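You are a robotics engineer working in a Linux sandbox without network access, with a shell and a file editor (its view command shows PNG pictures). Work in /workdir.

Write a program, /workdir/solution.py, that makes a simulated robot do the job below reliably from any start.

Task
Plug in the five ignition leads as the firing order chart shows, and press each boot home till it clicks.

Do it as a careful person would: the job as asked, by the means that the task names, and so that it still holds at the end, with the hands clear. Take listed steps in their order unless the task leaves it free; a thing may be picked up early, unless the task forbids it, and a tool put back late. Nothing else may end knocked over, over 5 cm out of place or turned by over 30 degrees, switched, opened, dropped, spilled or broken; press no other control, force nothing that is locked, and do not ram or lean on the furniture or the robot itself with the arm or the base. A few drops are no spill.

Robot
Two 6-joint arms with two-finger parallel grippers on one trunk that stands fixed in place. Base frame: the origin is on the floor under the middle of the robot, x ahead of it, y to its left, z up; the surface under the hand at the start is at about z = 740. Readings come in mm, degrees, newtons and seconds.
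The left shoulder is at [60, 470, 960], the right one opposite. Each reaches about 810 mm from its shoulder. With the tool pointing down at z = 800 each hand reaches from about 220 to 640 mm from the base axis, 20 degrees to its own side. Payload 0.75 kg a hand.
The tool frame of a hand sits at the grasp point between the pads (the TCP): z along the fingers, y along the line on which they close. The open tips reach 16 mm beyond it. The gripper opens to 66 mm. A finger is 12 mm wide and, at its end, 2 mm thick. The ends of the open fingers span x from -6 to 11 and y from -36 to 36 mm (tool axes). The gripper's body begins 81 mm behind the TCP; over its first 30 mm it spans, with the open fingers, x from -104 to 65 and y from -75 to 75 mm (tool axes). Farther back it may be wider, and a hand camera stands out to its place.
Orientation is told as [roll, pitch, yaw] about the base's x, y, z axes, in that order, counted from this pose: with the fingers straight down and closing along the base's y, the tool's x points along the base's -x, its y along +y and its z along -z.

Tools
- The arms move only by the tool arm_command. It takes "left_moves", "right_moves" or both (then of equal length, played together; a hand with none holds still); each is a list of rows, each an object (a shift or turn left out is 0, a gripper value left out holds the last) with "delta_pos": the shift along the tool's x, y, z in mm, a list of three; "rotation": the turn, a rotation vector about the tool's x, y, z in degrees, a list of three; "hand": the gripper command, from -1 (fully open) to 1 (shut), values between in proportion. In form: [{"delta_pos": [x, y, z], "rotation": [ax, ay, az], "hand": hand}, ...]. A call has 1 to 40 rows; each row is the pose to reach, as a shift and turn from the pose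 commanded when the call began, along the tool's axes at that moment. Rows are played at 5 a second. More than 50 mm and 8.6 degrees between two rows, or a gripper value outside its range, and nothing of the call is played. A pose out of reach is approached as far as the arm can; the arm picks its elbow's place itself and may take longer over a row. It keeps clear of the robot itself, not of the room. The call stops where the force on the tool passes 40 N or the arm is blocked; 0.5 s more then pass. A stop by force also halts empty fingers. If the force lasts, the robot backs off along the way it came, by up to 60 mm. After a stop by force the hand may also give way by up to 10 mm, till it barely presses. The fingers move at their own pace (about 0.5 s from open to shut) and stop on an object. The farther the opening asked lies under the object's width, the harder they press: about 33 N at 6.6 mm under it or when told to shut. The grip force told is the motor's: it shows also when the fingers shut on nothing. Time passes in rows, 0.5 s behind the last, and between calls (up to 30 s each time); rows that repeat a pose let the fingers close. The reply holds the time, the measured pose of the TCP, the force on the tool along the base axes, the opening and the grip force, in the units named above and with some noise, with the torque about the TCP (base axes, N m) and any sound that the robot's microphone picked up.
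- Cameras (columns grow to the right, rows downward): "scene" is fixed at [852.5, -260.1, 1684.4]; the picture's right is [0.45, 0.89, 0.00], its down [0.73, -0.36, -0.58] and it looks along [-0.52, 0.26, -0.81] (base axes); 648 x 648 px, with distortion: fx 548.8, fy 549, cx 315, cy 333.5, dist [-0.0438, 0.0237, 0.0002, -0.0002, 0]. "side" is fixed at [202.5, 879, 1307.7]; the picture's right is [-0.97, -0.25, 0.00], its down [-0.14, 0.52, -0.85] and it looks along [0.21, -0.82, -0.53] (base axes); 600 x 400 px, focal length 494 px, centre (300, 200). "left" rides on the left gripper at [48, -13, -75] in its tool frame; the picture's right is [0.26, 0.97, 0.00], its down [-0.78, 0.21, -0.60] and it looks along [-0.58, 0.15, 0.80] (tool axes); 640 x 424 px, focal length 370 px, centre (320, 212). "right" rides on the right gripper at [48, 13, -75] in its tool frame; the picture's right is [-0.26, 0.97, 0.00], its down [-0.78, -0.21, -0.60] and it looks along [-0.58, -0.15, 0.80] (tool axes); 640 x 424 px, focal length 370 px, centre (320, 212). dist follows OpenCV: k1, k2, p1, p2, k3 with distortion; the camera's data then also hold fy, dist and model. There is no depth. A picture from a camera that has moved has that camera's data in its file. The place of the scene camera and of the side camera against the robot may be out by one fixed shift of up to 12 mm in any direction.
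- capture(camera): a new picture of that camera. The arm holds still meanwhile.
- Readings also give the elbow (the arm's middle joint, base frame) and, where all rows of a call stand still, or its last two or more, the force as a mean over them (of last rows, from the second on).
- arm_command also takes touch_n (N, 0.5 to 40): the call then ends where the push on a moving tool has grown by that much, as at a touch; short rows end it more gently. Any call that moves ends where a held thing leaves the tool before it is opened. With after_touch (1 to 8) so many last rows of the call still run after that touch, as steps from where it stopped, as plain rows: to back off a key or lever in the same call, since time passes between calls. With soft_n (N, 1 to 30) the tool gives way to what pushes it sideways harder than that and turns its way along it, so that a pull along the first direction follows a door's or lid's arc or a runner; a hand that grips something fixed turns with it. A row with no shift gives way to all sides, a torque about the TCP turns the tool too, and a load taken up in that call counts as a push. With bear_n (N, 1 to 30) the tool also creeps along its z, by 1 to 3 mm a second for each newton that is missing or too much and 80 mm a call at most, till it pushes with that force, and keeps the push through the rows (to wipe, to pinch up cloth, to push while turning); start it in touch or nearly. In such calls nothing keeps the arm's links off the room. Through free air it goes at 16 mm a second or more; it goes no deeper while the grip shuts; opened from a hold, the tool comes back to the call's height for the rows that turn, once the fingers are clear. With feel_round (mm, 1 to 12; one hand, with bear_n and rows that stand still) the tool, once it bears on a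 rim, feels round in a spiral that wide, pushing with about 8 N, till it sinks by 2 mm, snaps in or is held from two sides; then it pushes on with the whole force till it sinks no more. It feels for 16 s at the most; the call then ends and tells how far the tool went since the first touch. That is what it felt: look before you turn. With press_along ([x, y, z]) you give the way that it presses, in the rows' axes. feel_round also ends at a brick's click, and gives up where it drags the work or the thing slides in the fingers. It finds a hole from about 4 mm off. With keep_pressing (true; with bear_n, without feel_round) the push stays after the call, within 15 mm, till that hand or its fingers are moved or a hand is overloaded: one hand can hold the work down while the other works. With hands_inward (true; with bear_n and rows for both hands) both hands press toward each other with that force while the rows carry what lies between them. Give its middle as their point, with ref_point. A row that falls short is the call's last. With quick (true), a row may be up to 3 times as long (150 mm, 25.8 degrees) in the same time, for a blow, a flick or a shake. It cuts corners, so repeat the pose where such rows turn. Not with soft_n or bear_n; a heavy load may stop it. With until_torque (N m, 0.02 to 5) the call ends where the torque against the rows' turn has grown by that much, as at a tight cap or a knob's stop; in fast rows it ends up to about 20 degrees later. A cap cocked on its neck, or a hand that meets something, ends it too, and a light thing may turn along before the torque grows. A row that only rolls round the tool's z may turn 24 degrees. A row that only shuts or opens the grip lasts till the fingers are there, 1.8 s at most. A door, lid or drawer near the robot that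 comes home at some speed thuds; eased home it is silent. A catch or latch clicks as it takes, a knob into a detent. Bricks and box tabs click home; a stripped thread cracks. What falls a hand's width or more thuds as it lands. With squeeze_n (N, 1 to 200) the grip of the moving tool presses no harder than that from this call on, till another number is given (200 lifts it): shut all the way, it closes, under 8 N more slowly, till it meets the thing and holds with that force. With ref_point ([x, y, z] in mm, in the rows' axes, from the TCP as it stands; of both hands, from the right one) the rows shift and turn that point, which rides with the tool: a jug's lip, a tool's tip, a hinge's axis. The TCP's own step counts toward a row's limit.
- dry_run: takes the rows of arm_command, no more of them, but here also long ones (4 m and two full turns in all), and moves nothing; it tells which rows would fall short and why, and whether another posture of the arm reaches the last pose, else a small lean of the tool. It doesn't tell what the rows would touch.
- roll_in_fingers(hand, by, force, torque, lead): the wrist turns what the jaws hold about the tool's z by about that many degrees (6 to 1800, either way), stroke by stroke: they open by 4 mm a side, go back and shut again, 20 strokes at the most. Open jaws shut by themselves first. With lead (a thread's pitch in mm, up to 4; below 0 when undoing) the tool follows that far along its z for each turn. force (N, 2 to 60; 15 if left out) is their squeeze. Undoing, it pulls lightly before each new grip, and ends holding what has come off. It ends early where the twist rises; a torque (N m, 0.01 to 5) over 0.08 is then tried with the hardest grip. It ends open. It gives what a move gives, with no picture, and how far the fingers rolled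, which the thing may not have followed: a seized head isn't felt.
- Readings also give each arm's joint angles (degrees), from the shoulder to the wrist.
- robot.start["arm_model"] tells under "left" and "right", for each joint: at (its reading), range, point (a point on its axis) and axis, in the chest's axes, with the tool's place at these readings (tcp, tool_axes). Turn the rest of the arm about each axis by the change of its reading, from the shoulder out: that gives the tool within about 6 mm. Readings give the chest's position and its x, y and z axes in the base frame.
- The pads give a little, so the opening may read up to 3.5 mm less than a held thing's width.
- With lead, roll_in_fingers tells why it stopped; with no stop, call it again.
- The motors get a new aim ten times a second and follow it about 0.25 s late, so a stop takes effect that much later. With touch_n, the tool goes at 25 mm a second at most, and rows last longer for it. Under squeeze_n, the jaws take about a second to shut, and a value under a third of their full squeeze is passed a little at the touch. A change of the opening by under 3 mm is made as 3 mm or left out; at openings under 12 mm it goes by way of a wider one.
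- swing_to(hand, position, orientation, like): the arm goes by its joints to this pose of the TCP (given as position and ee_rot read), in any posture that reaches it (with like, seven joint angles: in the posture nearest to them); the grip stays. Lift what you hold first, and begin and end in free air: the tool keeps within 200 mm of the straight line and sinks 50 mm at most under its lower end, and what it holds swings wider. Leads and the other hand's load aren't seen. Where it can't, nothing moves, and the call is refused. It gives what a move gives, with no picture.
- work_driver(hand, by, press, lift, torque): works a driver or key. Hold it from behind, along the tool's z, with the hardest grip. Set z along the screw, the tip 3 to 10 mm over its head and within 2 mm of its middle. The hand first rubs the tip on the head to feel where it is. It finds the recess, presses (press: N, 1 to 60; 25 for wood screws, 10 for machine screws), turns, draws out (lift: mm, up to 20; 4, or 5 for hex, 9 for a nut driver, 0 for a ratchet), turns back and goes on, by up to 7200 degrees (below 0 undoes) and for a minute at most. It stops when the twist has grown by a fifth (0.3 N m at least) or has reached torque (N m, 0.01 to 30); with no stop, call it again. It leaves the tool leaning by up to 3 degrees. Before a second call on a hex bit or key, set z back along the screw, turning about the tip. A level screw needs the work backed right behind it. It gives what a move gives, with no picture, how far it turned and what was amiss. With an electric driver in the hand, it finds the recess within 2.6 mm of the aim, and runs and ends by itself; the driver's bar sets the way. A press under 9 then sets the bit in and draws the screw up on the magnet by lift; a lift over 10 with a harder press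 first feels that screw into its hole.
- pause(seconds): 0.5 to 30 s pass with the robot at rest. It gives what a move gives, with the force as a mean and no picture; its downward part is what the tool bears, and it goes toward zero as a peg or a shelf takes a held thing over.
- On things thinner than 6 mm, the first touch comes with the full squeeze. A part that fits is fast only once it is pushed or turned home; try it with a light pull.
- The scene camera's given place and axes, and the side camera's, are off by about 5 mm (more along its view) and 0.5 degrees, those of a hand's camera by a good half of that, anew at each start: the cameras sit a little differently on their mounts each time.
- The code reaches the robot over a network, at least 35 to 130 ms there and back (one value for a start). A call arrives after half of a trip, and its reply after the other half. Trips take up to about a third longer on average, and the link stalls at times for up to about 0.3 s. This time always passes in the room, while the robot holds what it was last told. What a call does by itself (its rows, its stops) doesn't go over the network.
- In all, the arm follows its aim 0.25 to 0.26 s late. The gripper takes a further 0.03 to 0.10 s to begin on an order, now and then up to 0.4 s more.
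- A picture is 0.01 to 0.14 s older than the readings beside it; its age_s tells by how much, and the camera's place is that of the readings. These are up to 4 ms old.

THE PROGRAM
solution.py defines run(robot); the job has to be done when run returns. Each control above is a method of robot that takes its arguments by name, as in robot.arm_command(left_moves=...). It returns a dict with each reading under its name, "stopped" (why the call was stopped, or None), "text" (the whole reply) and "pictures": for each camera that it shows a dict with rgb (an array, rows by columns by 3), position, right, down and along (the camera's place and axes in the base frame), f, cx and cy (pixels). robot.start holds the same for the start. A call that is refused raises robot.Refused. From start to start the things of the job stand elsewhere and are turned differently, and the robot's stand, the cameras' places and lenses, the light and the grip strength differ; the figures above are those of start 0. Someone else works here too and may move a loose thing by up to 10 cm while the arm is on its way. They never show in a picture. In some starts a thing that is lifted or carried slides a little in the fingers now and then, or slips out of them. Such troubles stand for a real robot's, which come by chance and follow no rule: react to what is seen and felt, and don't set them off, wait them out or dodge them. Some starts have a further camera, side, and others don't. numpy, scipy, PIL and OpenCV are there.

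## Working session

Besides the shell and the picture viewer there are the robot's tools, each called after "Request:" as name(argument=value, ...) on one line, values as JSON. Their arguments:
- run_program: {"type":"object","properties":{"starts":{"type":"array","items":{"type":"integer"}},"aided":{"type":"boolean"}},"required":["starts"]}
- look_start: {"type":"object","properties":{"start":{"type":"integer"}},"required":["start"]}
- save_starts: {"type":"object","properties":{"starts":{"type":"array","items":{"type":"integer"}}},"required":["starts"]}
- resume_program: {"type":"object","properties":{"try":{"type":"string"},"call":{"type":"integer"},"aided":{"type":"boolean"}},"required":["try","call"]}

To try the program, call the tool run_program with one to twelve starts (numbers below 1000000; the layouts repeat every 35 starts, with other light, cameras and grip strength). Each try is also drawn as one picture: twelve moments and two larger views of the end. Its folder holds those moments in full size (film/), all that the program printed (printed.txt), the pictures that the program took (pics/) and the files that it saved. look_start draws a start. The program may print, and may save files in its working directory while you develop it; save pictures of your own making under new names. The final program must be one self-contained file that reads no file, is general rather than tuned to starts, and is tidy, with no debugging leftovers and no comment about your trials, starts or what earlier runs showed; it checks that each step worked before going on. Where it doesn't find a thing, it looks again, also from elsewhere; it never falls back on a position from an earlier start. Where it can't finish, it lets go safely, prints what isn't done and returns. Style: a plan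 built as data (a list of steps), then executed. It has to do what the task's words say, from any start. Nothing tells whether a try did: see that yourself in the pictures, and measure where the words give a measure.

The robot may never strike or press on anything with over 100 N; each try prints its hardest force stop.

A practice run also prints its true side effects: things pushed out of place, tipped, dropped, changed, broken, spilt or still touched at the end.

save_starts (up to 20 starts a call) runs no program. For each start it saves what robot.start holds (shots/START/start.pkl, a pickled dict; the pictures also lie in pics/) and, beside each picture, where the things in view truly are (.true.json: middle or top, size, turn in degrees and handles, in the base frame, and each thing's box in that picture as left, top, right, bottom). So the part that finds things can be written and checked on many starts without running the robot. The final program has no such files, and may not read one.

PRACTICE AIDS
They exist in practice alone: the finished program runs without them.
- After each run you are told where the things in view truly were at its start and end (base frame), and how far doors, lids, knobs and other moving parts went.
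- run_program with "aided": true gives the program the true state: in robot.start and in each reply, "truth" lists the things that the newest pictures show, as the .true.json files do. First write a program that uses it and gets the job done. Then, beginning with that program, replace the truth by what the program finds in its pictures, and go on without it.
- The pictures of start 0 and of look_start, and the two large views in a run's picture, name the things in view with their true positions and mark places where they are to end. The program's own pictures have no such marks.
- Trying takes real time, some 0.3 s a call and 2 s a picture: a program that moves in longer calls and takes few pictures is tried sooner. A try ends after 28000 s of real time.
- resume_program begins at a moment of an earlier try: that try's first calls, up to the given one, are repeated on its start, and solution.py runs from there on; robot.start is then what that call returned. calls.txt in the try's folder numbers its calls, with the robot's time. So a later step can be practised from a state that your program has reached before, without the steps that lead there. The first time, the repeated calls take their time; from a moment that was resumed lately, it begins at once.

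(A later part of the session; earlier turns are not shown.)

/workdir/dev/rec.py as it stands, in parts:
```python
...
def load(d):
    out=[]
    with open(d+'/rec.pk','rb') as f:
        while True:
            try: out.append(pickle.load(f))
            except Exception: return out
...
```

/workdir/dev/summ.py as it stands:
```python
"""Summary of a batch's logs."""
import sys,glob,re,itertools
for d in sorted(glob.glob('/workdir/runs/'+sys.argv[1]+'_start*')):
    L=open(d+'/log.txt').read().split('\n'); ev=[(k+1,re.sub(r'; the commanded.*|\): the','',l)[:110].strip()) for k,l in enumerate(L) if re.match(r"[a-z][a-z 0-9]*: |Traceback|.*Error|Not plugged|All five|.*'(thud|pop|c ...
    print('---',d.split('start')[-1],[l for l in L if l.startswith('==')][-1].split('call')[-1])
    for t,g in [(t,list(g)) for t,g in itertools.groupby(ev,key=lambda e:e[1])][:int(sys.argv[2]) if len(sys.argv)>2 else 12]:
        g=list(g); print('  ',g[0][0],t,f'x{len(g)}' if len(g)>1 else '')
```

Request:
run_program(starts=[87,93,72,79,96,101,67,68,69,100,73,98])

```text
start 87: the program ran to its end; ended at 968 s after 504 calls; force stops 0; side effects: none; picture: runs/058_start87/film.png
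truly, at the start (base frame, mm): red ignition lead middle [531.0, 514.0, 744.0]; red short boot middle [405.0, 499.0, 748.0], turned 108.0 degrees; red long boot middle [410.0, 446.0, 749.0], turned 108.0 degrees; red ignition lead middle [498.0, 339.0, 746.0]; red short boot middle [374.0, 363.0, 748.0], turned 91.0 degrees; red long boot middle [363.0, 311.0, 749.0], turned 90.0 degrees; red ignition lead middle [442.0, -242.0, 744.0]; red short boot middle [326.0, -193.0, 748.0], turned 79.0 degrees; red long boot middle [304.0, -242.0, 749.0], turned 78.0 degrees; red ignition lead middle [477.0, -457.0, 744.0]; red short boot middle [382.0, -374.0, 748.0], turned 60.0 degrees; red long boot middle [346.0, -413.0, 749.0], turned 60.0 degrees; black ignition lead middle [268.0, 86.0, 744.0]; black short boot middle [263.0, 243.0, 748.0], turned 2.0 degrees; black short boot middle [274.0, -71.0, 748.0], turned -178.0 degrees; firing order chart middle [668.0, 144.0, 874.0], turned -89.0 degrees
truly, at the end (base frame, mm): red ignition lead middle [433.0, 177.0, 943.0]; red short boot middle [372.0, 136.0, 843.0], turned 163.0 degrees; red long boot middle [508.0, 178.0, 811.0], turned -53.0 degrees; red ignition lead middle [448.0, 108.0, 945.0]; red short boot middle [372.0, 84.0, 843.0], turned 135.0 degrees; red long boot middle [508.0, 93.0, 811.0], turned -83.0 degrees; red ignition lead middle [470.0, 70.0, 952.0]; red short boot middle [424.0, 136.0, 843.0], turned 114.0 degrees; red long boot middle [508.0, 7.0, 811.0], turned 98.0 degrees; red ignition lead middle [477.0, 4.0, 951.0]; red short boot middle [424.0, 84.0, 843.0], turned 46.0 degrees; red long boot middle [508.0, -78.0, 812.0], turned 89.0 degrees; black ignition lead middle [395.0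, 40.0, 931.0]; black short boot middle [398.0, 110.0, 843.0], turned -15.0 degrees; black short boot middle [398.0, -40.0, 863.0], turned 136.0 degrees

start 93: the program ran to its end; ended at 899 s after 481 calls; force stops 0; side effects: none; picture: runs/058_start93/film.png
truly, at the start (base frame, mm): red ignition lead middle [476.0, 381.0, 744.0]; red short boot middle [355.0, 344.0, 748.0], turned 119.0 degrees; red long boot middle [369.0, 293.0, 749.0], turned 118.0 degrees; red ignition lead middle [408.0, 282.0, 745.0]; red short boot middle [288.0, 266.0, 748.0], turned 103.0 degrees; red long boot middle [288.0, 213.0, 749.0], turned 102.0 degrees; red ignition lead middle [496.0, -314.0, 747.0]; red short boot middle [378.0, -271.0, 748.0], turned 80.0 degrees; red long boot middle [358.0, -319.0, 749.0], turned 83.0 degrees; red ignition lead middle [389.0, -480.0, 744.0]; red short boot middle [278.0, -419.0, 748.0], turned 73.0 degrees; red long boot middle [251.0, -466.0, 749.0], turned 72.0 degrees; black ignition lead middle [240.0, -135.0, 744.0]; black short boot middle [239.0, 22.0, 748.0], turned 0.0 degrees; black short boot middle [241.0, -292.0, 748.0], turned -180.0 degrees; firing order chart middle [667.0, -108.0, 873.0], turned -89.0 degrees
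truly, at the end (base frame, mm): red ignition lead middle [440.0, 59.0, 945.0]; red short boot middle [372.0, 36.0, 843.0], turned -151.0 degrees; red long boot middle [508.0, 78.0, 811.0], turned -54.0 degrees; red ignition lead middle [433.0, -11.0, 944.0]; red short boot middle [372.0, -16.0, 843.0], turned 173.0 degrees; red long boot middle [508.0, -7.0, 811.0], turned -67.0 degrees; red ignition lead middle [468.0, -25.0, 953.0]; red short boot middle [424.0, 36.0, 843.0], turned 78.0 degrees; red long boot middle [508.0, -93.0, 811.0], turned 80.0 degrees; red ignition lead middle [469.0, -99.0, 950.0]; red short boot middle [424.0, -16.0, 843.0], turned 101.0 degrees; red long boot middle [508.0, -178.0, 812.0], turned 82.0 degrees; black ignition lead middle [399.0, -61.0, 931.0]; black short boot middle [398.0, 10.0, 843.0], turned 7.0 degrees; black short boot middle [398.0, -140.0, 863.0], turned 80.0 degrees

start 72: the program ran to its end; ended at 911 s after 520 calls; force stops 0; side effects: none; picture: runs/058_start72/film.png
truly, at the start (base frame, mm): red ignition lead middle [531.0, 412.0, 744.0]; red short boot middle [404.0, 417.0, 748.0], turned 99.0 degrees; red long boot middle [401.0, 364.0, 749.0], turned 99.0 degrees; red ignition lead middle [504.0, 182.0, 748.0]; red short boot middle [404.0, 256.0, 748.0], turned 62.0 degrees; red long boot middle [369.0, 216.0, 749.0], turned 62.0 degrees; red ignition lead middle [568.0, -313.0, 744.0]; red short boot middle [443.0, -307.0, 748.0], turned 103.0 degrees; red long boot middle [443.0, -360.0, 749.0], turned 102.0 degrees; red ignition lead middle [476.0, -422.0, 744.0]; red short boot middle [356.0, -383.0, 748.0], turned 84.0 degrees; red long boot middle [338.0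, -433.0, 749.0], turned 83.0 degrees; black ignition lead middle [296.0, -149.0, 744.0]; black short boot middle [304.0, 8.0, 748.0], turned -3.0 degrees; black short boot middle [287.0, -306.0, 748.0], turned 177.0 degrees
truly, at the end (base frame, mm): red ignition lead middle [487.0, 67.0, 944.0]; red short boot middle [422.0, 36.0, 843.0], turned -156.0 degrees; red long boot middle [558.0, 78.0, 811.0], turned -53.0 degrees; red ignition lead middle [535.0, -94.0, 948.0]; red short boot middle [474.0, -16.0, 843.0], turned 7.0 degrees; red long boot middle [558.0, -178.0, 811.0], turned 72.0 degrees; red ignition lead middle [517.0, 13.0, 946.0]; red short boot middle [423.0, -16.0, 844.0], turned 63.0 degrees; red long boot middle [558.0, -7.0, 811.0], turned 138.0 degrees; red ignition lead middle [525.0, -29.0, 953.0]; red short boot middle [474.0, 36.0, 843.0], turned 65.0 degrees; red long boot middle [558.0, -93.0, 811.0], turned 82.0 degrees; black ignition lead middle [448.0, -61.0, 931.0]; black short boot middle [448.0, 10.0, 843.0], turned -4.0 degrees; black short boot middle [448.0, -140.0, 863.0], turned 138.0 degrees

start 79: the program ran to its end; ended at 970 s after 546 calls; force stops 0; side effects: none; picture: runs/058_start79/film.png
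truly, at the start (base frame, mm): red ignition lead middle [472.0, 302.0, 746.0]; red short boot middle [373.0, 386.0, 748.0], turned 60.0 degrees; red long boot middle [342.0, 340.0, 749.0], turned 53.0 degrees; red ignition lead middle [479.0, 221.0, 746.0]; red short boot middle [352.0, 224.0, 748.0], turned 100.0 degrees; red long boot middle [351.0, 172.0, 749.0], turned 100.0 degrees; red ignition lead middle [568.0, -278.0, 744.0]; red short boot middle [438.0, -283.0, 748.0], turned 120.0 degrees; red long boot middle [453.0, -334.0, 749.0], turned 119.0 degrees; red ignition lead middle [518.0, -399.0, 744.0]; red short boot middle [394.0, -428.0, 748.0], turned 115.0 degrees; red long boot middle [406.0, -480.0, 749.0], turned 114.0 degrees; black ignition lead middle [317.0, -40.0, 744.0]; black short boot middle [275.0, 111.0, 748.0], turned 15.0 degrees; black short boot middle [359.0, -191.0, 748.0], turned -165.0 degrees; firing order chart middle [756.0, -48.0, 873.0], turned -91.0 degrees
truly, at the end (base frame, mm): red ignition lead middle [537.0, -97.0, 926.0]; red short boot middle [474.0, -16.0, 843.0], turned -172.0 degrees; red long boot middle [558.0, -178.0, 811.0], turned -55.0 degrees; red ignition lead middle [537.0, -29.0, 951.0]; red short boot middle [474.0, 36.0, 843.0], turned 0.0 degrees; red long boot middle [558.0, -92.0, 811.0], turned 51.0 degrees; red ignition lead middle [512.0, 63.0, 949.0]; red short boot middle [422.0, 36.0, 843.0], turned 151.0 degrees; red long boot middle [558.0, 78.0, 811.0], turned 116.0 degrees; red ignition lead middle [495.0, 10.0, 949.0]; red short boot middle [422.0, -16.0, 843.0], turned 61.0 degrees; red long boot middle [558.0, -7.0, 811.0], turned -103.0 degrees; black ignition lead middle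 [452.0, -63.0, 931.0]; black short boot middle [448.0, 10.0, 843.0], turned 0.0 degrees; black short boot middle [448.0, -140.0, 863.0], turned 52.0 degrees

start 96: the program ran to its end; ended at 851 s after 474 calls; force stops 0; side effects: none; picture: runs/058_start96/film.png
truly, at the start (base frame, mm): red ignition lead middle [521.0, 402.0, 745.0]; red short boot middle [394.0, 411.0, 748.0], turned 99.0 degrees; red long boot middle [390.0, 360.0, 750.0], turned 81.0 degrees; red ignition lead middle [436.0, 331.0, 746.0]; red short boot middle [312.0, 321.0, 748.0], turned 108.0 degrees; red long boot middle [311.0, 268.0, 749.0], turned 106.0 degrees; red ignition lead middle [476.0, -236.0, 744.0]; red short boot middle [350.0, -223.0, 748.0], turned 96.0 degrees; red long boot middle [344.0, -276.0, 749.0], turned 95.0 degrees; red ignition lead middle [448.0, -351.0, 744.0]; red short boot middle [321.0, -347.0, 748.0], turned 99.0 degrees; red long boot middle [318.0, -400.0, 749.0], turned 99.0 degrees; black ignition lead middle [325.0, 37.0, 744.0]; black short boot middle [294.0, 191.0, 748.0], turned 11.0 degrees; black short boot middle [355.0, -117.0, 748.0], turned -169.0 degrees
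truly, at the end (base frame, mm): red ignition lead middle [486.0, 121.0, 943.0]; red short boot middle [422.0, 86.0, 843.0], turned -166.0 degrees; red long boot middle [558.0, 128.0, 811.0], turned -52.0 degrees; red ignition lead middle [493.0, 43.0, 944.0]; red short boot middle [422.0, 34.0, 843.0], turned -148.0 degrees; red long boot middle [558.0, 43.0, 811.0], turned -68.0 degrees; red ignition lead middle [522.0, -48.0, 950.0]; red short boot middle [474.0, 34.0, 843.0], turned 85.0 degrees; red long boot middle [558.0, -128.0, 811.0], turned 83.0 degrees; red ignition lead middle [526.0, 21.0, 953.0]; red short boot middle [474.0, 86.0, 843.0], turned 42.0 degrees; red long boot middle [558.0, -43.0, 811.0], turned 97.0 degrees; black ignition lead middle [451.0, -11.0, 931.0]; black short boot middle [448.0, 60.0, 843.0], turned -15.0 degrees; black short boot middle [448.0, -90.0, 863.0], turned 81.0 degrees

start 101: the program ran to its end; ended at 969 s after 536 calls; force stops 0; side effects: none; picture: runs/058_start101/film.png
truly, at the start (base frame, mm): red ignition lead middle [411.0, 387.0, 744.0]; red short boot middle [289.0, 354.0, 748.0], turned 117.0 degrees; red long boot middle [302.0, 302.0, 749.0], turned 117.0 degrees; red ignition lead middle [524.0, 199.0, 744.0]; red short boot middle [397.0, 207.0, 748.0], turned 98.0 degrees; red long boot middle [393.0, 154.0, 749.0], turned 97.0 degrees; red ignition lead middle [495.0, -280.0, 744.0]; red short boot middle [365.0, -281.0, 748.0], turned 114.0 degrees; red long boot middle [374.0, -334.0, 749.0], turned 113.0 degrees; red ignition lead middle [546.0, -388.0, 744.0]; red short boot middle [422.0, -414.0, 748.0], turned 114.0 degrees; red long boot middle [432.0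, -467.0, 749.0], turned 113.0 degrees; black ignition lead middle [283.0, 32.0, 744.0]; black short boot middle [277.0, 189.0, 748.0], turned 2.0 degrees; black short boot middle [289.0, -125.0, 748.0], turned -178.0 degrees
truly, at the end (base frame, mm): red ignition lead middle [539.0, -91.0, 947.0]; red short boot middle [474.0, -16.0, 843.0], turned 9.0 degrees; red long boot middle [558.0, -177.0, 811.0], turned 118.0 degrees; red ignition lead middle [495.0, 64.0, 951.0]; red short boot middle [422.0, 36.0, 843.0], turned -140.0 degrees; red long boot middle [558.0, 78.0, 811.0], turned 168.0 degrees; red ignition lead middle [539.0, -34.0, 950.0]; red short boot middle [474.0, 36.0, 843.0], turned 65.0 degrees; red long boot middle [558.0, -93.0, 812.0], turned 82.0 degrees; red ignition lead middle [496.0, 10.0, 951.0]; red short boot middle [422.0, -16.0, 843.0], turned 60.0 degrees; red long boot middle [558.0, -7.0, 811.0], turned -147.0 degrees; black ignition lead middle [452.0, -63.0, 931.0]; black short boot middle [448.0, 10.0, 843.0], turned 0.0 degrees; black short boot middle [448.0, -140.0, 863.0], turned 44.0 degrees

start 67: the program ran to its end; ended at 893 s after 496 calls; force stops 0; side effects: none; picture: runs/058_start67/film.png
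truly, at the start (base frame, mm): red ignition lead middle [444.0, 455.0, 744.0]; red short boot middle [318.0, 461.0, 748.0], turned 99.0 degrees; red long boot middle [314.0, 407.0, 749.0], turned 99.0 degrees; red ignition lead middle [429.0, 218.0, 748.0]; red short boot middle [321.0, 275.0, 748.0], turned 67.0 degrees; red long boot middle [289.0, 232.0, 749.0], turned 66.0 degrees; red ignition lead middle [407.0, -266.0, 744.0]; red short boot middle [287.0, -226.0, 748.0], turned 83.0 degrees; red long boot middle [269.0, -276.0, 749.0], turned 83.0 degrees; red ignition lead middle [490.0, -368.0, 744.0]; red short boot middle [371.0, -412.0, 748.0], turned 122.0 degrees; red long boot middle [389.0, -463.0, 749.0], turned 122.0 degrees; black ignition lead middle [296.0, -12.0, 744.0]; black short boot middle [274.0, 144.0, 748.0], turned 8.0 degrees; black short boot middle [317.0, -168.0, 748.0], turned -172.0 degrees
truly, at the end (base frame, mm): red ignition lead middle [447.0, 51.0, 950.0]; red short boot middle [372.0, 34.0, 843.0], turned 58.0 degrees; red long boot middle [508.0, 43.0, 811.0], turned -83.0 degrees; red ignition lead middle [485.0, -38.0, 947.0]; red short boot middle [424.0, 34.0, 843.0], turned 22.0 degrees; red long boot middle [508.0, -128.0, 811.0], turned 85.0 degrees; red ignition lead middle [472.0, 21.0, 952.0]; red short boot middle [424.0, 86.0, 843.0], turned 113.0 degrees; red long boot middle [508.0, -42.0, 811.0], turned 97.0 degrees; red ignition lead middle [441.0, 127.0, 950.0]; red short boot middle [372.0, 86.0, 843.0], turned 38.0 degrees; red long boot middle [508.0, 128.0, 811.0], turned -99.0 degrees; black ignition lead middle [397.0, -11.0, 931.0]; black short boot middle [398.0, 60.0, 843.0], turned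 -19.0 degrees; black short boot middle [398.0, -90.0, 863.0], turned 64.0 degrees

start 68: the program ran to its end; ended at 934 s after 502 calls; force stops 0; side effects: none; picture: runs/058_start68/film.png
truly, at the start (base frame, mm): red ignition lead middle [529.0, 254.0, 744.0]; red short boot middle [442.0, 346.0, 748.0], turned 55.0 degrees; red long boot middle [403.0, 311.0, 749.0], turned 55.0 degrees; red ignition lead middle [371.0, 242.0, 745.0]; red short boot middle [244.0, 231.0, 748.0], turned 109.0 degrees; red long boot middle [250.0, 178.0, 749.0], turned 109.0 degrees; red ignition lead middle [509.0, -357.0, 744.0]; red short boot middle [383.0, -345.0, 748.0], turned 96.0 degrees; red long boot middle [377.0, -398.0, 749.0], turned 96.0 degrees; red ignition lead middle [542.0, -461.0, 744.0]; red short boot middle [416.0, -473.0, 748.0], turned 107.0 degrees; red long boot middle [421.0, -526.0, 749.0], turned 107.0 degrees; black ignition lead middle [246.0, -174.0, 744.0]; black short boot middle [272.0, -20.0, 748.0], turned -9.0 degrees; black short boot middle [221.0, -329.0, 748.0], turned 171.0 degrees; firing order chart middle [714.0, -128.0, 873.0], turned -87.0 degrees
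truly, at the end (base frame, mm): red ignition lead middle [437.0, -56.0, 946.0]; red short boot middle [372.0, -66.0, 843.0], turned -122.0 degrees; red long boot middle [508.0, -57.0, 811.0], turned -68.0 degrees; red ignition lead middle [486.0, -146.0, 949.0]; red short boot middle [424.0, -66.0, 843.0], turned 8.0 degrees; red long boot middle [508.0, -227.0, 811.0], turned 101.0 degrees; red ignition lead middle [476.0, -82.0, 953.0]; red short boot middle [424.0, -14.0, 843.0], turned 7.0 degrees; red long boot middle [508.0, -142.0, 811.0], turned 82.0 degrees; red ignition lead middle [445.0, 23.0, 951.0]; red short boot middle [372.0, -14.0, 843.0], turned 16.0 degrees; red long boot middle [508.0, 28.0, 811.0], turned -110.0 degrees; black ignition lead middle [401.0, -112.0, 932.0]; black short boot middle [398.0, -40.0, 843.0], turned -63.0 degrees; black short boot middle [398.0, -190.0, 863.0], turned 76.0 degrees

start 69: the program ran to its end; ended at 941 s after 507 calls; force stops 0; side effects: none; picture: runs/058_start69/film.png
truly, at the start (base frame, mm): red ignition lead middle [501.0, 515.0, 744.0]; red short boot middle [385.0, 465.0, 748.0], turned 125.0 degrees; red long boot middle [405.0, 415.0, 749.0], turned 125.0 degrees; red ignition lead middle [388.0, 217.0, 749.0]; red short boot middle [292.0, 286.0, 748.0], turned 54.0 degrees; red long boot middle [251.0, 251.0, 749.0], turned 53.0 degrees; red ignition lead middle [424.0, -245.0, 744.0]; red short boot middle [298.0, -241.0, 748.0], turned 99.0 degrees; red long boot middle [295.0, -294.0, 749.0], turned 99.0 degrees; red ignition lead middle [405.0, -353.0, 744.0]; red short boot middle [289.0, -403.0, 748.0], turned 125.0 degrees; red long boot middle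 [309.0, -453.0, 749.0], turned 125.0 degrees; black ignition lead middle [283.0, -2.0, 744.0]; black short boot middle [305.0, 153.0, 748.0], turned -8.0 degrees; black short boot middle [261.0, -158.0, 748.0], turned 172.0 degrees
truly, at the end (base frame, mm): red ignition lead middle [435.0, 123.0, 942.0]; red short boot middle [372.0, 86.0, 843.0], turned -165.0 degrees; red long boot middle [508.0, 128.0, 811.0], turned -52.0 degrees; red ignition lead middle [441.0, 28.0, 947.0]; red short boot middle [372.0, 34.0, 843.0], turned -132.0 degrees; red long boot middle [508.0, 43.0, 811.0], turned -81.0 degrees; red ignition lead middle [469.0, 14.0, 953.0]; red short boot middle [424.0, 86.0, 843.0], turned 38.0 degrees; red long boot middle [508.0, -43.0, 811.0], turned 96.0 degrees; red ignition lead middle [469.0, -49.0, 950.0]; red short boot middle [424.0, 34.0, 843.0], turned 109.0 degrees; red long boot middle [508.0, -127.0, 811.0], turned 82.0 degrees; black ignition lead middle [401.0, -13.0, 931.0]; black short boot middle [398.0, 60.0, 843.0], turned -60.0 degrees; black short boot middle [398.0, -90.0, 863.0], turned 51.0 degrees

start 100: the program ran to its end; ended at 905 s after 511 calls; force stops 0; side effects: none; picture: runs/058_start100/film.png
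truly, at the start (base frame, mm): red ignition lead middle [512.0, 433.0, 744.0]; red short boot middle [387.0, 453.0, 748.0], turned 93.0 degrees; red long boot middle [378.0, 401.0, 749.0], turned 93.0 degrees; red ignition lead middle [414.0, 373.0, 747.0]; red short boot middle [287.0, 349.0, 748.0], turned 121.0 degrees; red long boot middle [304.0, 298.0, 749.0], turned 121.0 degrees; red ignition lead middle [558.0, -190.0, 744.0]; red short boot middle [431.0, -194.0, 748.0], turned 107.0 degrees; red long boot middle [434.0, -247.0, 749.0], turned 106.0 degrees; red ignition lead middle [499.0, -477.0, 744.0]; red short boot middle [414.0, -383.0, 748.0], turned 54.0 degrees; red long boot middle [374.0, -418.0, 749.0], turned 54.0 degrees; black ignition lead middle [357.0, 56.0, 744.0]; black short boot middle [361.0, 213.0, 748.0], turned -1.0 degrees; black short boot middle [353.0, -101.0, 748.0], turned 178.0 degrees
truly, at the end (base frame, mm): red ignition lead middle [490.0, 163.0, 943.0]; red short boot middle [422.0, 136.0, 843.0], turned -127.0 degrees; red long boot middle [558.0, 178.0, 811.0], turned -52.0 degrees; red ignition lead middle [495.0, 111.0, 937.0]; red short boot middle [422.0, 84.0, 843.0], turned -123.0 degrees; red long boot middle [558.0, 92.0, 811.0], turned -75.0 degrees; red ignition lead middle [532.0, 73.0, 951.0]; red short boot middle [474.0, 136.0, 843.0], turned 99.0 degrees; red long boot middle [558.0, 7.0, 811.0], turned 97.0 degrees; red ignition lead middle [522.0, 4.0, 950.0]; red short boot middle [474.0, 84.0, 843.0], turned 96.0 degrees; red long boot middle [558.0, -77.0, 811.0], turned 83.0 degrees; black ignition lead middle [451.0, 38.0, 931.0]; black short boot middle [448.0, 110.0, 843.0], turned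 -11.0 degrees; black short boot middle [448.0, -40.0, 863.0], turned 62.0 degrees

start 73: the program ran to its end; ended at 868 s after 501 calls; force stops 0; side effects: none; picture: runs/058_start73/film.png
truly, at the start (base frame, mm): red ignition lead middle [493.0, 595.0, 744.0]; red short boot middle [375.0, 550.0, 748.0], turned 122.0 degrees; red long boot middle [392.0, 500.0, 749.0], turned 122.0 degrees; red ignition lead middle [476.0, 429.0, 744.0]; red short boot middle [350.0, 416.0, 748.0], turned 108.0 degrees; red long boot middle [355.0, 362.0, 749.0], turned 107.0 degrees; red ignition lead middle [459.0, -132.0, 744.0]; red short boot middle [336.0, -105.0, 748.0], turned 89.0 degrees; red long boot middle [323.0, -157.0, 749.0], turned 89.0 degrees; red ignition lead middle [431.0, -257.0, 744.0]; red short boot middle [308.0, -289.0, 748.0], turned 116.0 degrees; red long boot middle [321.0, -341.0, 749.0], turned 116.0 degrees; black ignition lead middle [326.0, 111.0, 744.0]; black short boot middle [312.0, 268.0, 748.0], turned 5.0 degrees; black short boot middle [339.0, -45.0, 748.0], turned -175.0 degrees
truly, at the end (base frame, mm): red ignition lead middle [485.0, 222.0, 943.0]; red short boot middle [422.0, 186.0, 843.0], turned -162.0 degrees; red long boot middle [558.0, 228.0, 811.0], turned -53.0 degrees; red ignition lead middle [487.0, 143.0, 946.0]; red short boot middle [422.0, 134.0, 843.0], turned -120.0 degrees; red long boot middle [558.0, 142.0, 811.0], turned -83.0 degrees; red ignition lead middle [514.0, 110.0, 952.0]; red short boot middle [474.0, 186.0, 843.0], turned 30.0 degrees; red long boot middle [558.0, 57.0, 812.0], turned 78.0 degrees; red ignition lead middle [529.0, 57.0, 950.0];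 red short boot middle [474.0, 134.0, 843.0], turned 88.0 degrees; red long boot middle [558.0, -27.0, 811.0], turned 82.0 degrees; black ignition lead middle [453.0, 88.0, 931.0]; black short boot middle [448.0, 160.0, 843.0], turned 0.0 degrees; black short boot middle [448.0, 10.0, 863.0], turned 116.0 degrees

start 98: the program ran to its end; ended at 877 s after 495 calls; force stops 0; side effects: none; picture: runs/058_start98/film.png
truly, at the start (base frame, mm): red ignition lead middle [509.0, 590.0, 744.0]; red short boot middle [391.0, 545.0, 748.0], turned 123.0 degrees; red long boot middle [409.0, 494.0, 749.0], turned 122.0 degrees; red ignition lead middle [471.0, 401.0, 744.0]; red short boot middle [345.0, 415.0, 748.0], turned 95.0 degrees; red long boot middle [338.0, 362.0, 749.0], turned 95.0 degrees; red ignition lead middle [424.0, -105.0, 749.0]; red short boot middle [295.0, -120.0, 748.0], turned 125.0 degrees; red long boot middle [315.0, -170.0, 749.0], turned 124.0 degrees; red ignition lead middle [564.0, -301.0, 744.0]; red short boot middle [440.0, -326.0, 748.0], turned 113.0 degrees; red long boot middle [449.0, -379.0, 749.0], turned 113.0 degrees; black ignition lead middle [321.0, 137.0, 744.0]; black short boot middle [294.0, 291.0, 748.0], turned 10.0 degrees; black short boot middle [348.0, -18.0, 748.0], turned -170.0 degrees
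truly, at the end (base frame, mm): red ignition lead middle [488.0, 149.0, 944.0]; red short boot middle [422.0, 134.0, 843.0], turned -131.0 degrees; red long boot middle [558.0, 143.0, 811.0], turned -76.0 degrees; red ignition lead middle [521.0, 111.0, 953.0]; red short boot middle [474.0, 186.0, 843.0], turned -37.0 degrees; red long boot middle [558.0, 57.0, 811.0], turned 119.0 degrees; red ignition lead middle [549.0, 50.0, 941.0]; red short boot middle [474.0, 134.0, 843.0], turned 48.0 degrees; red long boot middle [558.0, -27.0, 811.0], turned 82.0 degrees; red ignition lead middle [498.0, 224.0, 952.0]; red short boot middle [422.0, 186.0, 843.0], turned 59.0 degrees; red long boot middle [558.0, 228.0, 811.0], turned 127.0 degrees; black ignition lead middle [452.0, 89.0, 931.0]; black short boot middle [448.0, 160.0, 843.0], turned 0.0 degrees; black short boot middle [448.0, 10.0, 863.0], turned 114.0 degrees
```

```bash
cd /workdir && python3 dev/summ.py 058 && grep -h "^chart\|pinch\|chart held\|^outer" runs/058_start*/log.txt | cut -c1-160 | head -80
```

```text
--- 100  511 t=905 cpu=82
   421 All five leads are plugged in. 
--- 101  536 t=969 cpu=92
   263 red lead 2: the lead lies against the chart, and the chart cannot be held 
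   411 red lead 1: the boot sat badly in the left hand 
   486 All five leads are plugged in. 
--- 67  496 t=893 cpu=92
   448 All five leads are plugged in. 
--- 68  502 t=934 cpu=87
   425 All five leads are plugged in. 
--- 69  507 t=941 cpu=92
   443 All five leads are plugged in. 
--- 72  520 t=911 cpu=88
   117 red lead 4: the lead lies against the chart, and the chart cannot be held 
   306 red lead 2: the right arm was stopped: stopped in row 31 (left hand arm was blocked 
   438 All five leads are plugged in. 
--- 73  501 t=868 cpu=78
   302 red lead 2: the boot has slid in the left hand 
   424 All five leads are plugged in. 
--- 79  546 t=970 cpu=96
   72 red lead 3: the boot has slid in the left hand 
   371 red lead 1: the lead lies against the chart, and the chart cannot be held 
   428 red lead 1: the boot sat badly in the right hand 
   505 All five leads are plugged in. 
--- 87  504 t=968 cpu=86
   456 All five leads are plugged in. 
--- 93  481 t=899 cpu=80
   427 All five leads are plugged in. 
--- 96  474 t=851 cpu=79
   406 All five leads are plugged in. 
--- 98  495 t=877 cpu=89
   416 All five leads are plugged in. 
chart [184.7 36.7 6.3] 5.60 0.47
v69@414 pinch 165 0.0
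chart [196.7 -32. 6.3] 8.68 0.48
v53@298 pinch 100 4.38
v76@410 pinch 93 0.0
chart [ 197. -181.6 6.3] -3.48 0.49
v69@392 pinch 165 0.0
chart [217.7 -93. 6.3] 3.19 0.45
v12@43 pinch 165 0.0
v73@409 pinch 165 0.0
chart [207.7 1. 6.3] 4.12 0.44
chart [ 198.7 -182.3 6.3] 1.6 0.49
v25@126 pinch 159 53.83
chart [ 189.4 -125.7 6.3] -6.24 0.48
v25@137 pinch 165 0.0
chart [210.7 -56.7 6.3] -0.52 0.47
v76@404 pinch 165 5.03
v85@434 pinch 165 0.0
chart [172. 32.3 6.3] 1.08 0.50
v38@204 pinch 165 10.47
chart held 15 78 [-0.44 -0.79 2.2 ] [10.63 10.01 0.98]
chart held 15 78 [-0.47 -1.28 -1.58] [ 9.29 11.26 5.5 ]
chart held 15 78 [-0.54 -2.36 -1.89] [-4.76 -3.31 9.32]
chart held 15 78 [-0.87 -2.03 -2.18] [ 0.32 4.58 14.56]
chart [ 170.7 -120. 6.3] 0.79 0.51
v13@46 pinch 146 12.29
chart held 25 75 [0.74 0.09 0.39] [ 14.2 -11.81 4.41]
chart held 25 75 [-0.41 0.64 0.11] [ 9.78 -8.33 7.66]
chart held 25 75 [-1.43 2.39 -0.03] [ 5.34 -7.82 13.02]
chart held 25 75 [-1.12 2.57 -0.35] [-13.67 5.72 17.74]
chart [182.4 19.7 6.3] 8.4 0.46
v39@214 pinch 146 0.0
v66@381 pinch 146 0.0
chart [ 233. -100. 6.3] -0.79 0.49
```

View /workdir/runs/058_start87/film.png

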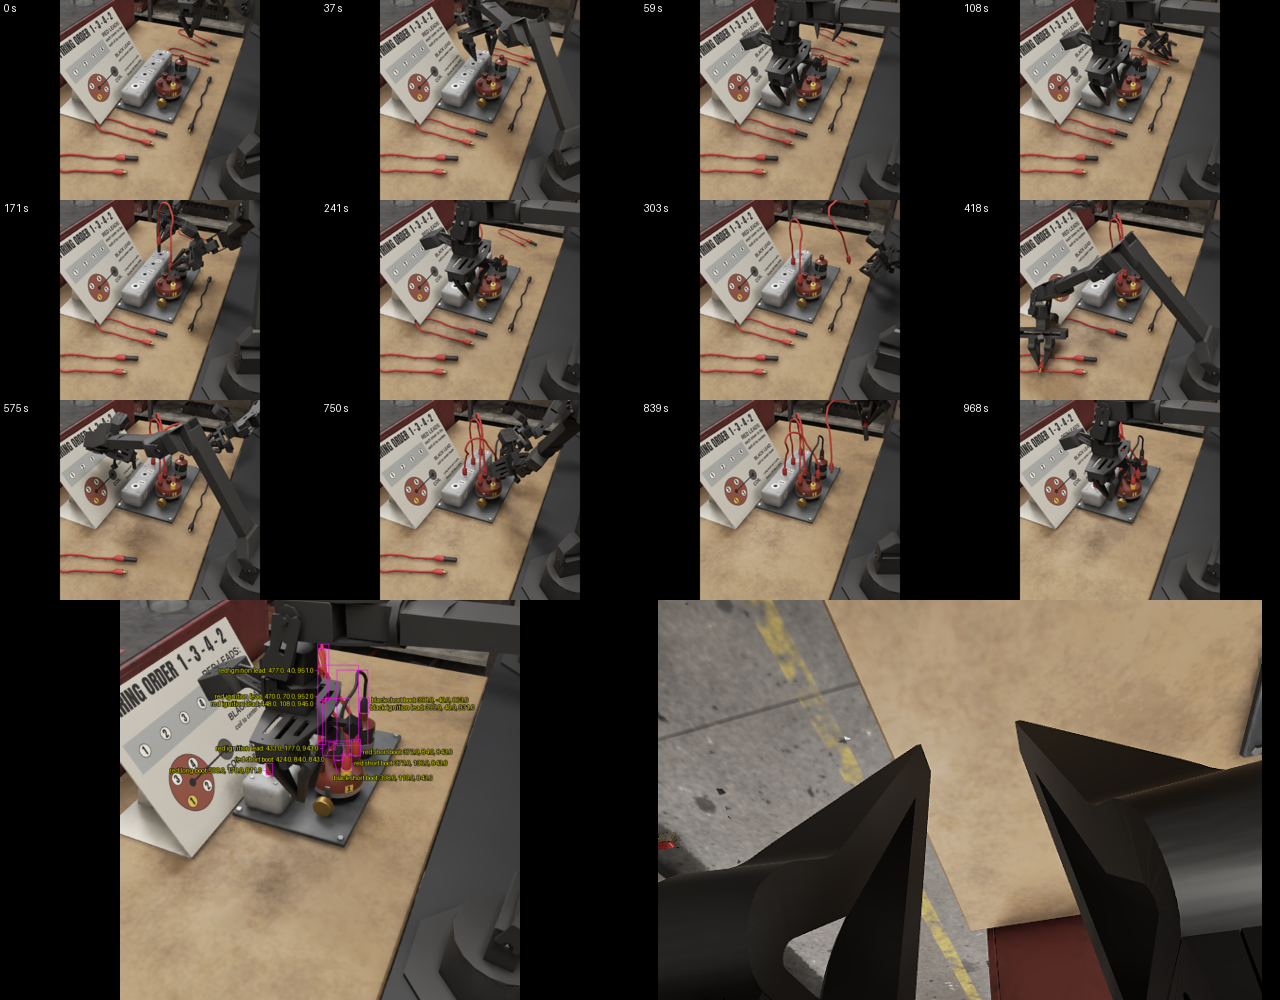

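```bash
cd /workdir && sed -n 100,135p runs/058_start72/log.txt | cut -c1-220; echo ...; sed -n 280,330p runs/058_start72/log.txt | cut -c1-260; ls runs/058_start72 runs/058_start72/film
```

```text
  [118 arm_command] {'heard': 'snap'}
 push 21 [ -0.19 0.08 -40.71] [ 2.15 2.03 12.12]
pressed well 3 [0. 0. 0.] [ -0.19 0.08 -40.71] [ -0.03 0.2 -40.71] snap
route ['right'] 1 0 140.90
== red lead 3 press_home call 122 t=232 cpu=35
== red lead 4 fetch call 122 t=232 cpu=35
route ['right'] 1 0 51.20
v24@124 survey right 40 [(0.96, 1.0, [ 7.22, -366.97, 8.6 ])]
route ['right'] 1 0 63.90
v25@126 pinch 159 53.83
route ['right'] 1 0 41.25
v26@128 outer [([ -3.97, -315.59, 9.08], 0.86), ([ -3.67, -315.98, 8.45], 0.62)]
route ['right'] 1 0 57.70
v27@130 refind [-0.25 -0.09 -0. -0.2 1.32 -0.49] [1.0]
v28@133 refind [-0.45 -0.07 -0. 0.12 -0.19 -0.02] [0.93]
grasp Grasp(angle=np.int64(56), roll=0, bite=7.5, opening=34.0)
width 16.4
red lead 4: the lead lies against the chart, and the chart cannot be held
== the hands clear_hands call 138 t=254 cpu=36
route ['right'] 1 0 88.57
== red lead 3 press_home call 140 t=259 cpu=36
== red lead 3 press_home call 140 t=259 cpu=36
== red lead 4 fetch call 140 t=259 cpu=36
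route ['right'] 1 0 51.27
v29@142 survey right 40 [(0.38, 0.65, [ -3.28, -364.27, 8.87])]
route ['right'] 1 0 51.21
route ['left'] 1 0 87.84
v30@145 survey left 14 [(1.0, 0.87, [-43.15, 244.95, 8.25]), (1.0, 0.62, [-43.19, 405.59, 9.63])]
route ['left'] 1 0 68.05
v31@147 refind [ 0.58 0.3 -0. -0.24 0.54 -0.98] [1.0]
v32@150 refind [-0.09 0.01 -0. 0.02 -0.05 -0.31] [0.89]
grasp Grasp(angle=np.int64(60), roll=0, bite=7.5, opening=34.0)
width 14.5
== red lead 4 join call 153 t=280 cpu=36
route ['left'] 1 0 357.56
route ['left'] 1 62 146.67
...
route ['right'] 1 62 199.97
route ['left'] 1 0 112.36
v61@345 hang [(0.43, [-85.45, -37.75, 129.93], [-0.32, 0.75, -0.58])]
route ['left'] 1 0 40.07
v62@347 hang [(1.0, [-83.11, -40.52, 127.26], [ 0. , -0.05, -1. ])]
hang offset [ 116.77 -37.53 -313.5 ]
sides 55 [(0.81, -27, 53), (0.69, -17, 53), (0.58, -37, 60)]
route ['right'] 1 0 11.80
route ['left'] 1 39 86.26
v63@351 hang [(0.49, [-119.07, -27.65, 133.17], [-0.11, 0.11, -0.99])]
route ['left'] 1 39 85.09
v64@353 hang [(1.0, [-116.75, -29.49, 132.82], [ 0.01, -0.05, -1. ])]
sides 55 [(0.72, -22, 53), (0.63, -32, 53), (0.61, -12, 53)]
hang offset [ 116.77 -41.31 -314.63]
route ['left'] 3 64 276.14
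v65@355 refind [ 1.78 2.01 -0. 1.86 1.34 -0.07] [0.59, 0.47]
v66@357 refind [ 0.88 0.47 -0. 0.32 1.65 -0.23] [0.58, 0.23]
v67@360 refind [ 0.05 0.06 -0. 0.29 1.68 -0.55] [0.5]
width 17.5
== red lead 2 approach call 361 t=656 cpu=69
v68@362 hold right [-1.75 -0.03 0. -0.13 -0.25 -0.56] 0.59 [48, 27, 34, 24, 17, 24] 14.5
ways tower 2 [(37.5, 0, 0.86), (33.5, 0, 0.86), (29.5, 0, 0.86)] 61.75 6.77 -18.64
v69@363 hold left [-0.19 0.49 0. -0.25 1.79 -0.54] 0.57 [71, 32, 42, 36, 32, 36] 17.5
ways well 2 [(-82.5, 0, 0.28), (-86.5, 0, 0.28), (-90.5, 0, 0.05)] 53.19 10.74 -18.93
route ['right', 'left'] 62 183 284.22
  [364 arm_command] {'stopped': 'stopped in row 31 (left hand): the arm was blocked; the commanded pose is now the measured one'}
red lead 2: the right arm was stopped: stopped in row 31 (left hand): the arm was blocked; the commanded pose is now the measured one
== the hands clear_hands call 364 t=666 cpu=72
== red lead 3 press_home call 364 t=666 cpu=72
== red lead 3 press_home call 364 t=666 cpu=72
== red lead 4 press_home call 364 t=666 cpu=72
== red lead 4 press_home call 364 t=666 cpu=72
== black lead press_home call 364 t=666 cpu=72
== black lead press_home call 364 t=666 cpu=72
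== red lead 2 approach call 364 t=666 cpu=72
v70@365 hold left [-0.28 -0.29 -0. -0.05 0.09 0.26] 0.7 [86, 39, 85, 47, 45, 42] 17.5
ways well 2 [(-82.5, 0, 0.31), (-86.5, 0, 0.27), (-90.5, 0, 0.03)] 53.47 10.77 -19.17
v71@366 hold right [ 0.1 -0.01 -0. -0. 0. -0.07] 0.62 [52, 21, 35, 33, 20, 21] 14.5
ways tower 2 [(37.5, 0, 0.86), (33.5, 0, 0.86), (29.5, 0, 0.86)] 61.65 6.80 -18.59
route ['left', 'right'] 6 127 137.02
== red lead 2 plug call 369 t=674 cpu=76
v72@376 hold right [-0.78 0.68 -0. -0.26 -0.37 0.05] 0.62 [45, 36, 41, 50, 44, 51] 14.5
engine [-0.2 0.01 -0.06 0.01 -0.84 -0. ] 86 0.33 [-0.15 -0.18 0.46]
 push 1 [0.07 1.21 6.35] [ 1.19 -1.18 7.45]
 push 5 [0.35 2.55 4.93] [2.49 2.61 9.53]
 push 9 [0.16 0.8 2.11] [3.17 1.69 9.22]
 push 9 [0.25 0.94 0.38] [ 3.14 2.7 10.96]
 push 9 [ 0.44 0.87 -1.02] [ 2.52 1.55 11.37]
 push 13 [ 0.78 0.73 -2.38] [ 3.12 1.38 11.57]
 push 17 [ 0.22 0.71 -4.98] [ 1.51 0.29 17.33]
 push 17 [ 0.22 0.82 -5.37] [ 1.55 0.95 18.35]
runs/058_start72:
V.pk
calls.txt
film
film.png
log.txt
pics
printed.txt
rec.pk
solution.py
st

runs/058_start72/film:
00_0s.png
01_37s.png
02_63s.png
03_116s.png
04_173s.png
05_219s.png
06_305s.png
07_378s.png
08_518s.png
09_719s.png
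10_800s.png
11_911s.png
```

View /workdir/runs/058_start72/film.png

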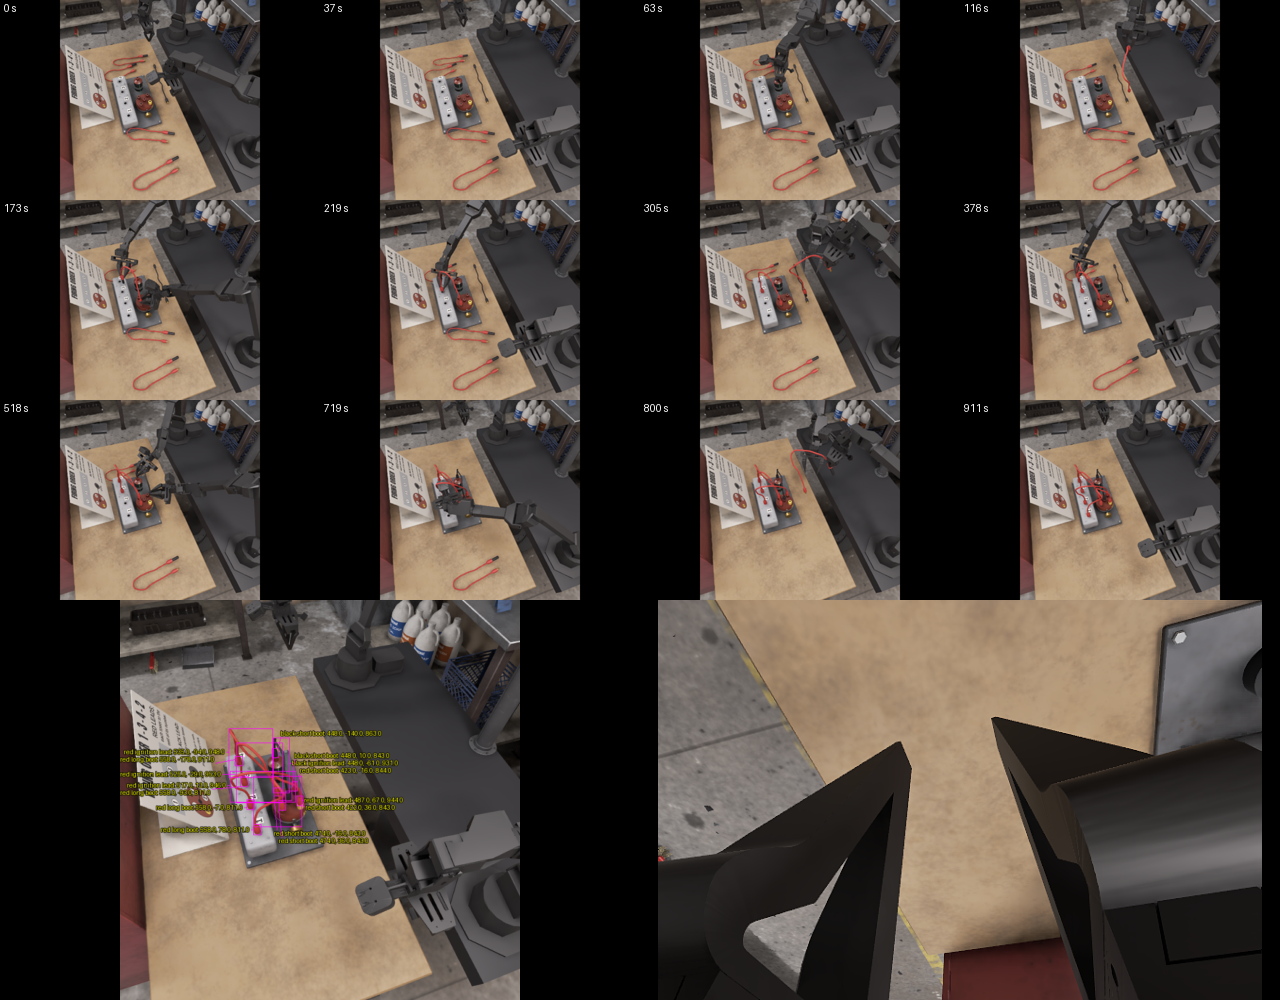

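```bash
cd /workdir && sed -n 330,362p runs/058_start72/log.txt | cut -c1-200; cat dev/rec.py; cd dev; python3 - <<'EOF'
import rec, numpy as np
R=rec.load('/workdir/runs/058_start72')
print(type(R),len(R))
for k in (360,363,364,365,366,367):
    try:
        e=R[k]
        print(k,[ (str(x)[:100]) for x in e[:1]], {kk:(v if not isinstance(v,list) or len(v)<8 else len(v)) for kk,v in e[1].items()} if isinstance(e[1],dict) else '')
        print('   ',{kk:v for kk,v in e[2].items() if kk not in('text','pictures')})
    except Exception as ex: print(k,ex)
EOF
```

```text
 push 17 [ 0.22 0.82 -5.37] [ 1.55 0.95 18.35]
 push 21 [ 0.37 0.77 -8.37] [ 2.67 1.98 19.74]
 push 21 [ 0.61 0.73 -9.14] [ 0.75 -1.51 21.72]
 push 25 [ 0.43 0.9 -9.74] [-0.76 -2.19 25.32]
 push 29 [ 0.28 0.87 -10.35] [-0.71 -3.76 29.96]
  [395 arm_command] {'heard': 'snap'}
 push 33 [ -0. 0.55 -14.82] [ 2.74 0.16 28.89]
pressed tower 2 [0. 0. 0.] [ -0. 0.55 -14.82] [ 0.33 0.43 -14.82] snap
route ['right'] 1 0 169.94
== red lead 2 press_home call 399 t=717 cpu=76
== red lead 2 plug call 399 t=717 cpu=76
v73@405 hold left [-0.52 0.32 -0. 0.11 0.69 -0.15] 0.78 [95, 51, 39, 48, 91, 45] 17.5
engine [-0.04 -0.08 0.19 -0.03 -0.76 0.84] 58 0.34 [-0.22 0.88 0.65]
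 push 1 [ 0.7 -0.07 -2.4 ] [-6.39 3.23 1.93]
 push 1 [ 0.94 -0.18 -3.21] [-8.41 6.17 5.78]
 push 5 [ 0.61 -0.05 -3.63] [-1.22 1.18 6.11]
 push 9 [ 0.18 0.68 -10.39] [ 3.83 -4.19 3.3 ]
 push 9 [ 0.17 0.52 -13.61] [ 3.64 -3.49 4.51]
 push 9 [ 0.13 0.54 -15.13] [-5.39 2.5 5.56]
 push 9 [ 0.01 0.42 -15.64] [-9.13 4.96 7.39]
 push 13 [ 0.04 0.54 -16.14] [-4.8 2.28 7.55]
 push 17 [ 0.15 0.45 -21.48] [ 1.31 -2.28 7.46]
 push 17 [ 0.46 0.25 -22.58] [-9.75 6.27 12.56]
 push 21 [ 0.43 0.24 -23.9 ] [-6.44 4.55 16.12]
 push 25 [ 0.23 -0.1 -34.46] [-5.11 1.74 16.9 ]
  [421 arm_command] {'heard': 'snap'}
 push 25 [ 0.33 -0.06 -39.8 ] [-4.47 1.92 17.09]
pressed well 2 [0. 0. 0.] [ 0.33 -0.06 -39.8 ] [ 0.1 0.32 -39.8 ] snap
route ['left'] 1 0 166.86
== red lead 2 press_home call 425 t=753 cpu=77
== red lead 1 fetch call 425 t=753 cpu=77
route ['right'] 1 0 51.38
v74@427 survey right 14 []
"""Development wrapper: records replies, logs to a file, saves and restores state for resumed tries."""
import pickle, os, sys, time, numpy as np
np.set_printoptions(suppress=True,linewidth=220,precision=2)
class Rec:
    def __init__(s,robot):
        s._r=robot; s.start=robot.start; s.Refused=robot.Refused; s.n=0; s.f=open('rec.pk','wb'); s.last=robot.start; s.truth=robot.start.get('truth')
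        pickle.dump(('start',{},{k:v for k,v in robot.start.items() if k!='pictures'}),s.f)
    def __getattr__(s,name):
        def call(**kw):
            s.n+=1
            r=getattr(s._r,name)(**kw); pickle.dump((name,kw,{k:v for k,v in r.items() if k not in('pictures','text')}),s.f); s.f.flush(); s.last=r
            if r.get('truth') is not None: s.truth=r['truth']
            ex={k:v for k,v in r.items() if not k.startswith(('left_','right_','left joints','right joints','chest','text','pictures','time','truth','taken')) and v}
            ex={k:v for k,v in ex.items() if not k.startswith(('stopped in','stops so','all rows','dry'))}
            if ex and name!='dry_run': print(f'  [{s.n} {name}]',str(ex)[:230])
            return r
        return call
def tolog(): sys.stdout=open('log.txt','w',buffering=1)
def load(d):
    out=[]
    with open(d+'/rec.pk','rb') as f:
        while True:
            try: out.append(pickle.load(f))
            except Exception: return out
def save_state(arms,extra=None,name='state.pk'):
    pickle.dump(([dict(a.__dict__,robot=None) for a in arms],extra),open(name,'wb'))
def load_state(path,robot,cls):
    S=pickle.load(open(path,'rb'))
    D,extra=S if isinstance(S,tuple) else (S,None)
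    arms=[]
    for d in D:
        a=cls.__new__(cls); a.trim=np.zeros((2,6)); a.__dict__.update(d); a.robot=robot; arms.append(a)
    return arms,extra
<class 'list'> 521
360 ['capture'] {'camera': 'left'}
    {'stopped': None, 'taken': ''}
363 ['capture'] {'camera': 'left'}
    {'stopped': None, 'taken': ''}
364 ['arm_command'] {'right_moves': 40, 'left_moves': 40}
    {'stopped': 'stopped in row 31 (left hand): the arm was blocked; the commanded pose is now the measured one', 'time': 665.7, 'left_position': [433.1, 84.4, 1004.8], 'left_ee_rot': [2.9, -47.3, -81.3], 'left_force': [10.1, -7.9, -4.0], 'left_torque': [0.28, -0.34, 0.0], 'left_grip_width': 17.5, 'left_grip_force': 32.4, 'left_joint angles': [35.4, 14.7, 0.0, 93.8, 46.4, 42.8, -71.6], 'left_elbow': [169.0, 393.1, 1235.1], 'right_position': [308.3, -31.0, 1002.7], 'right_ee_rot': [-0.3, -54.4, 45.2], 'right_force': [1.5, -0.2, -1.0], 'right_torque': [0.03, 0.02, 0.04], 'right_grip_width': 14.5, 'right_grip_force': 33.0, 'right_joint angles': [67.6, 4.5, 0.0, 112.3, -59.7, 21.3, 71.4], 'right_elbow': [91.8, -393.0, 1254.1], "left joints allow a turn about the tool's z of": [100.0, -240.0], "right joints allow a turn about the tool's z of": [100.0, -240.0], 'chest position': [-0.1, -0.0, 960.0], 'chest axes': [[1.0, 0.0, 0.0], [0.0, 1.0, 0.0], [0.0, 0.0, 1.0]], 'stops so far': 1, 'stopped in row 31 (left hand)': 'the arm was blocked; the commanded pose is now the measured one'}
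365 ['capture'] {'camera': 'left'}
    {'stopped': None, 'taken': ''}
366 ['capture'] {'camera': 'right'}
    {'stopped': None, 'taken': ''}
367 ['arm_command'] {'left_moves': 13, 'right_moves': 13}
    {'stopped': None, 'time': 672.7, 'left_position': [540.3, 32.1, 912.6], 'left_ee_rot': [0.8, -52.7, -86.1], 'left_force': [0.4, -4.0, -4.3], 'left_torque': [0.35, -0.51, 0.19], 'left_grip_width': 17.5, 'left_grip_force': 32.5, 'left_joint angles': [30.9, 46.3, 0.0, 61.3, 55.8, 51.1, -83.4], 'left_elbow': [280.9, 337.1, 1123.8], 'right_position': [384.3, -51.5, 912.4], 'right_ee_rot': [-3.6, -61.2, 40.8], 'right_force': [4.8, 3.6, 1.8], 'right_torque': [-0.04, 0.07, 0.0], 'right_grip_width': 14.5, 'right_grip_force': 33.1, 'right_joint angles': [59.6, 19.2, 0.0, 116.7, -125.5, 24.7, 137.6], 'right_elbow': [138.2, -336.9, 1223.9], "left joints allow a turn about the tool's z of": [90.0, -250.0], "right joints allow a turn about the tool's z of": [30.0, -310.0], 'chest position': [-0.1, -0.0, 960.0], 'chest axes': [[1.0, 0.0, 0.0], [0.0, 1.0, 0.0], [0.0, 0.0, 1.0]], 'stops so far': 1}
```

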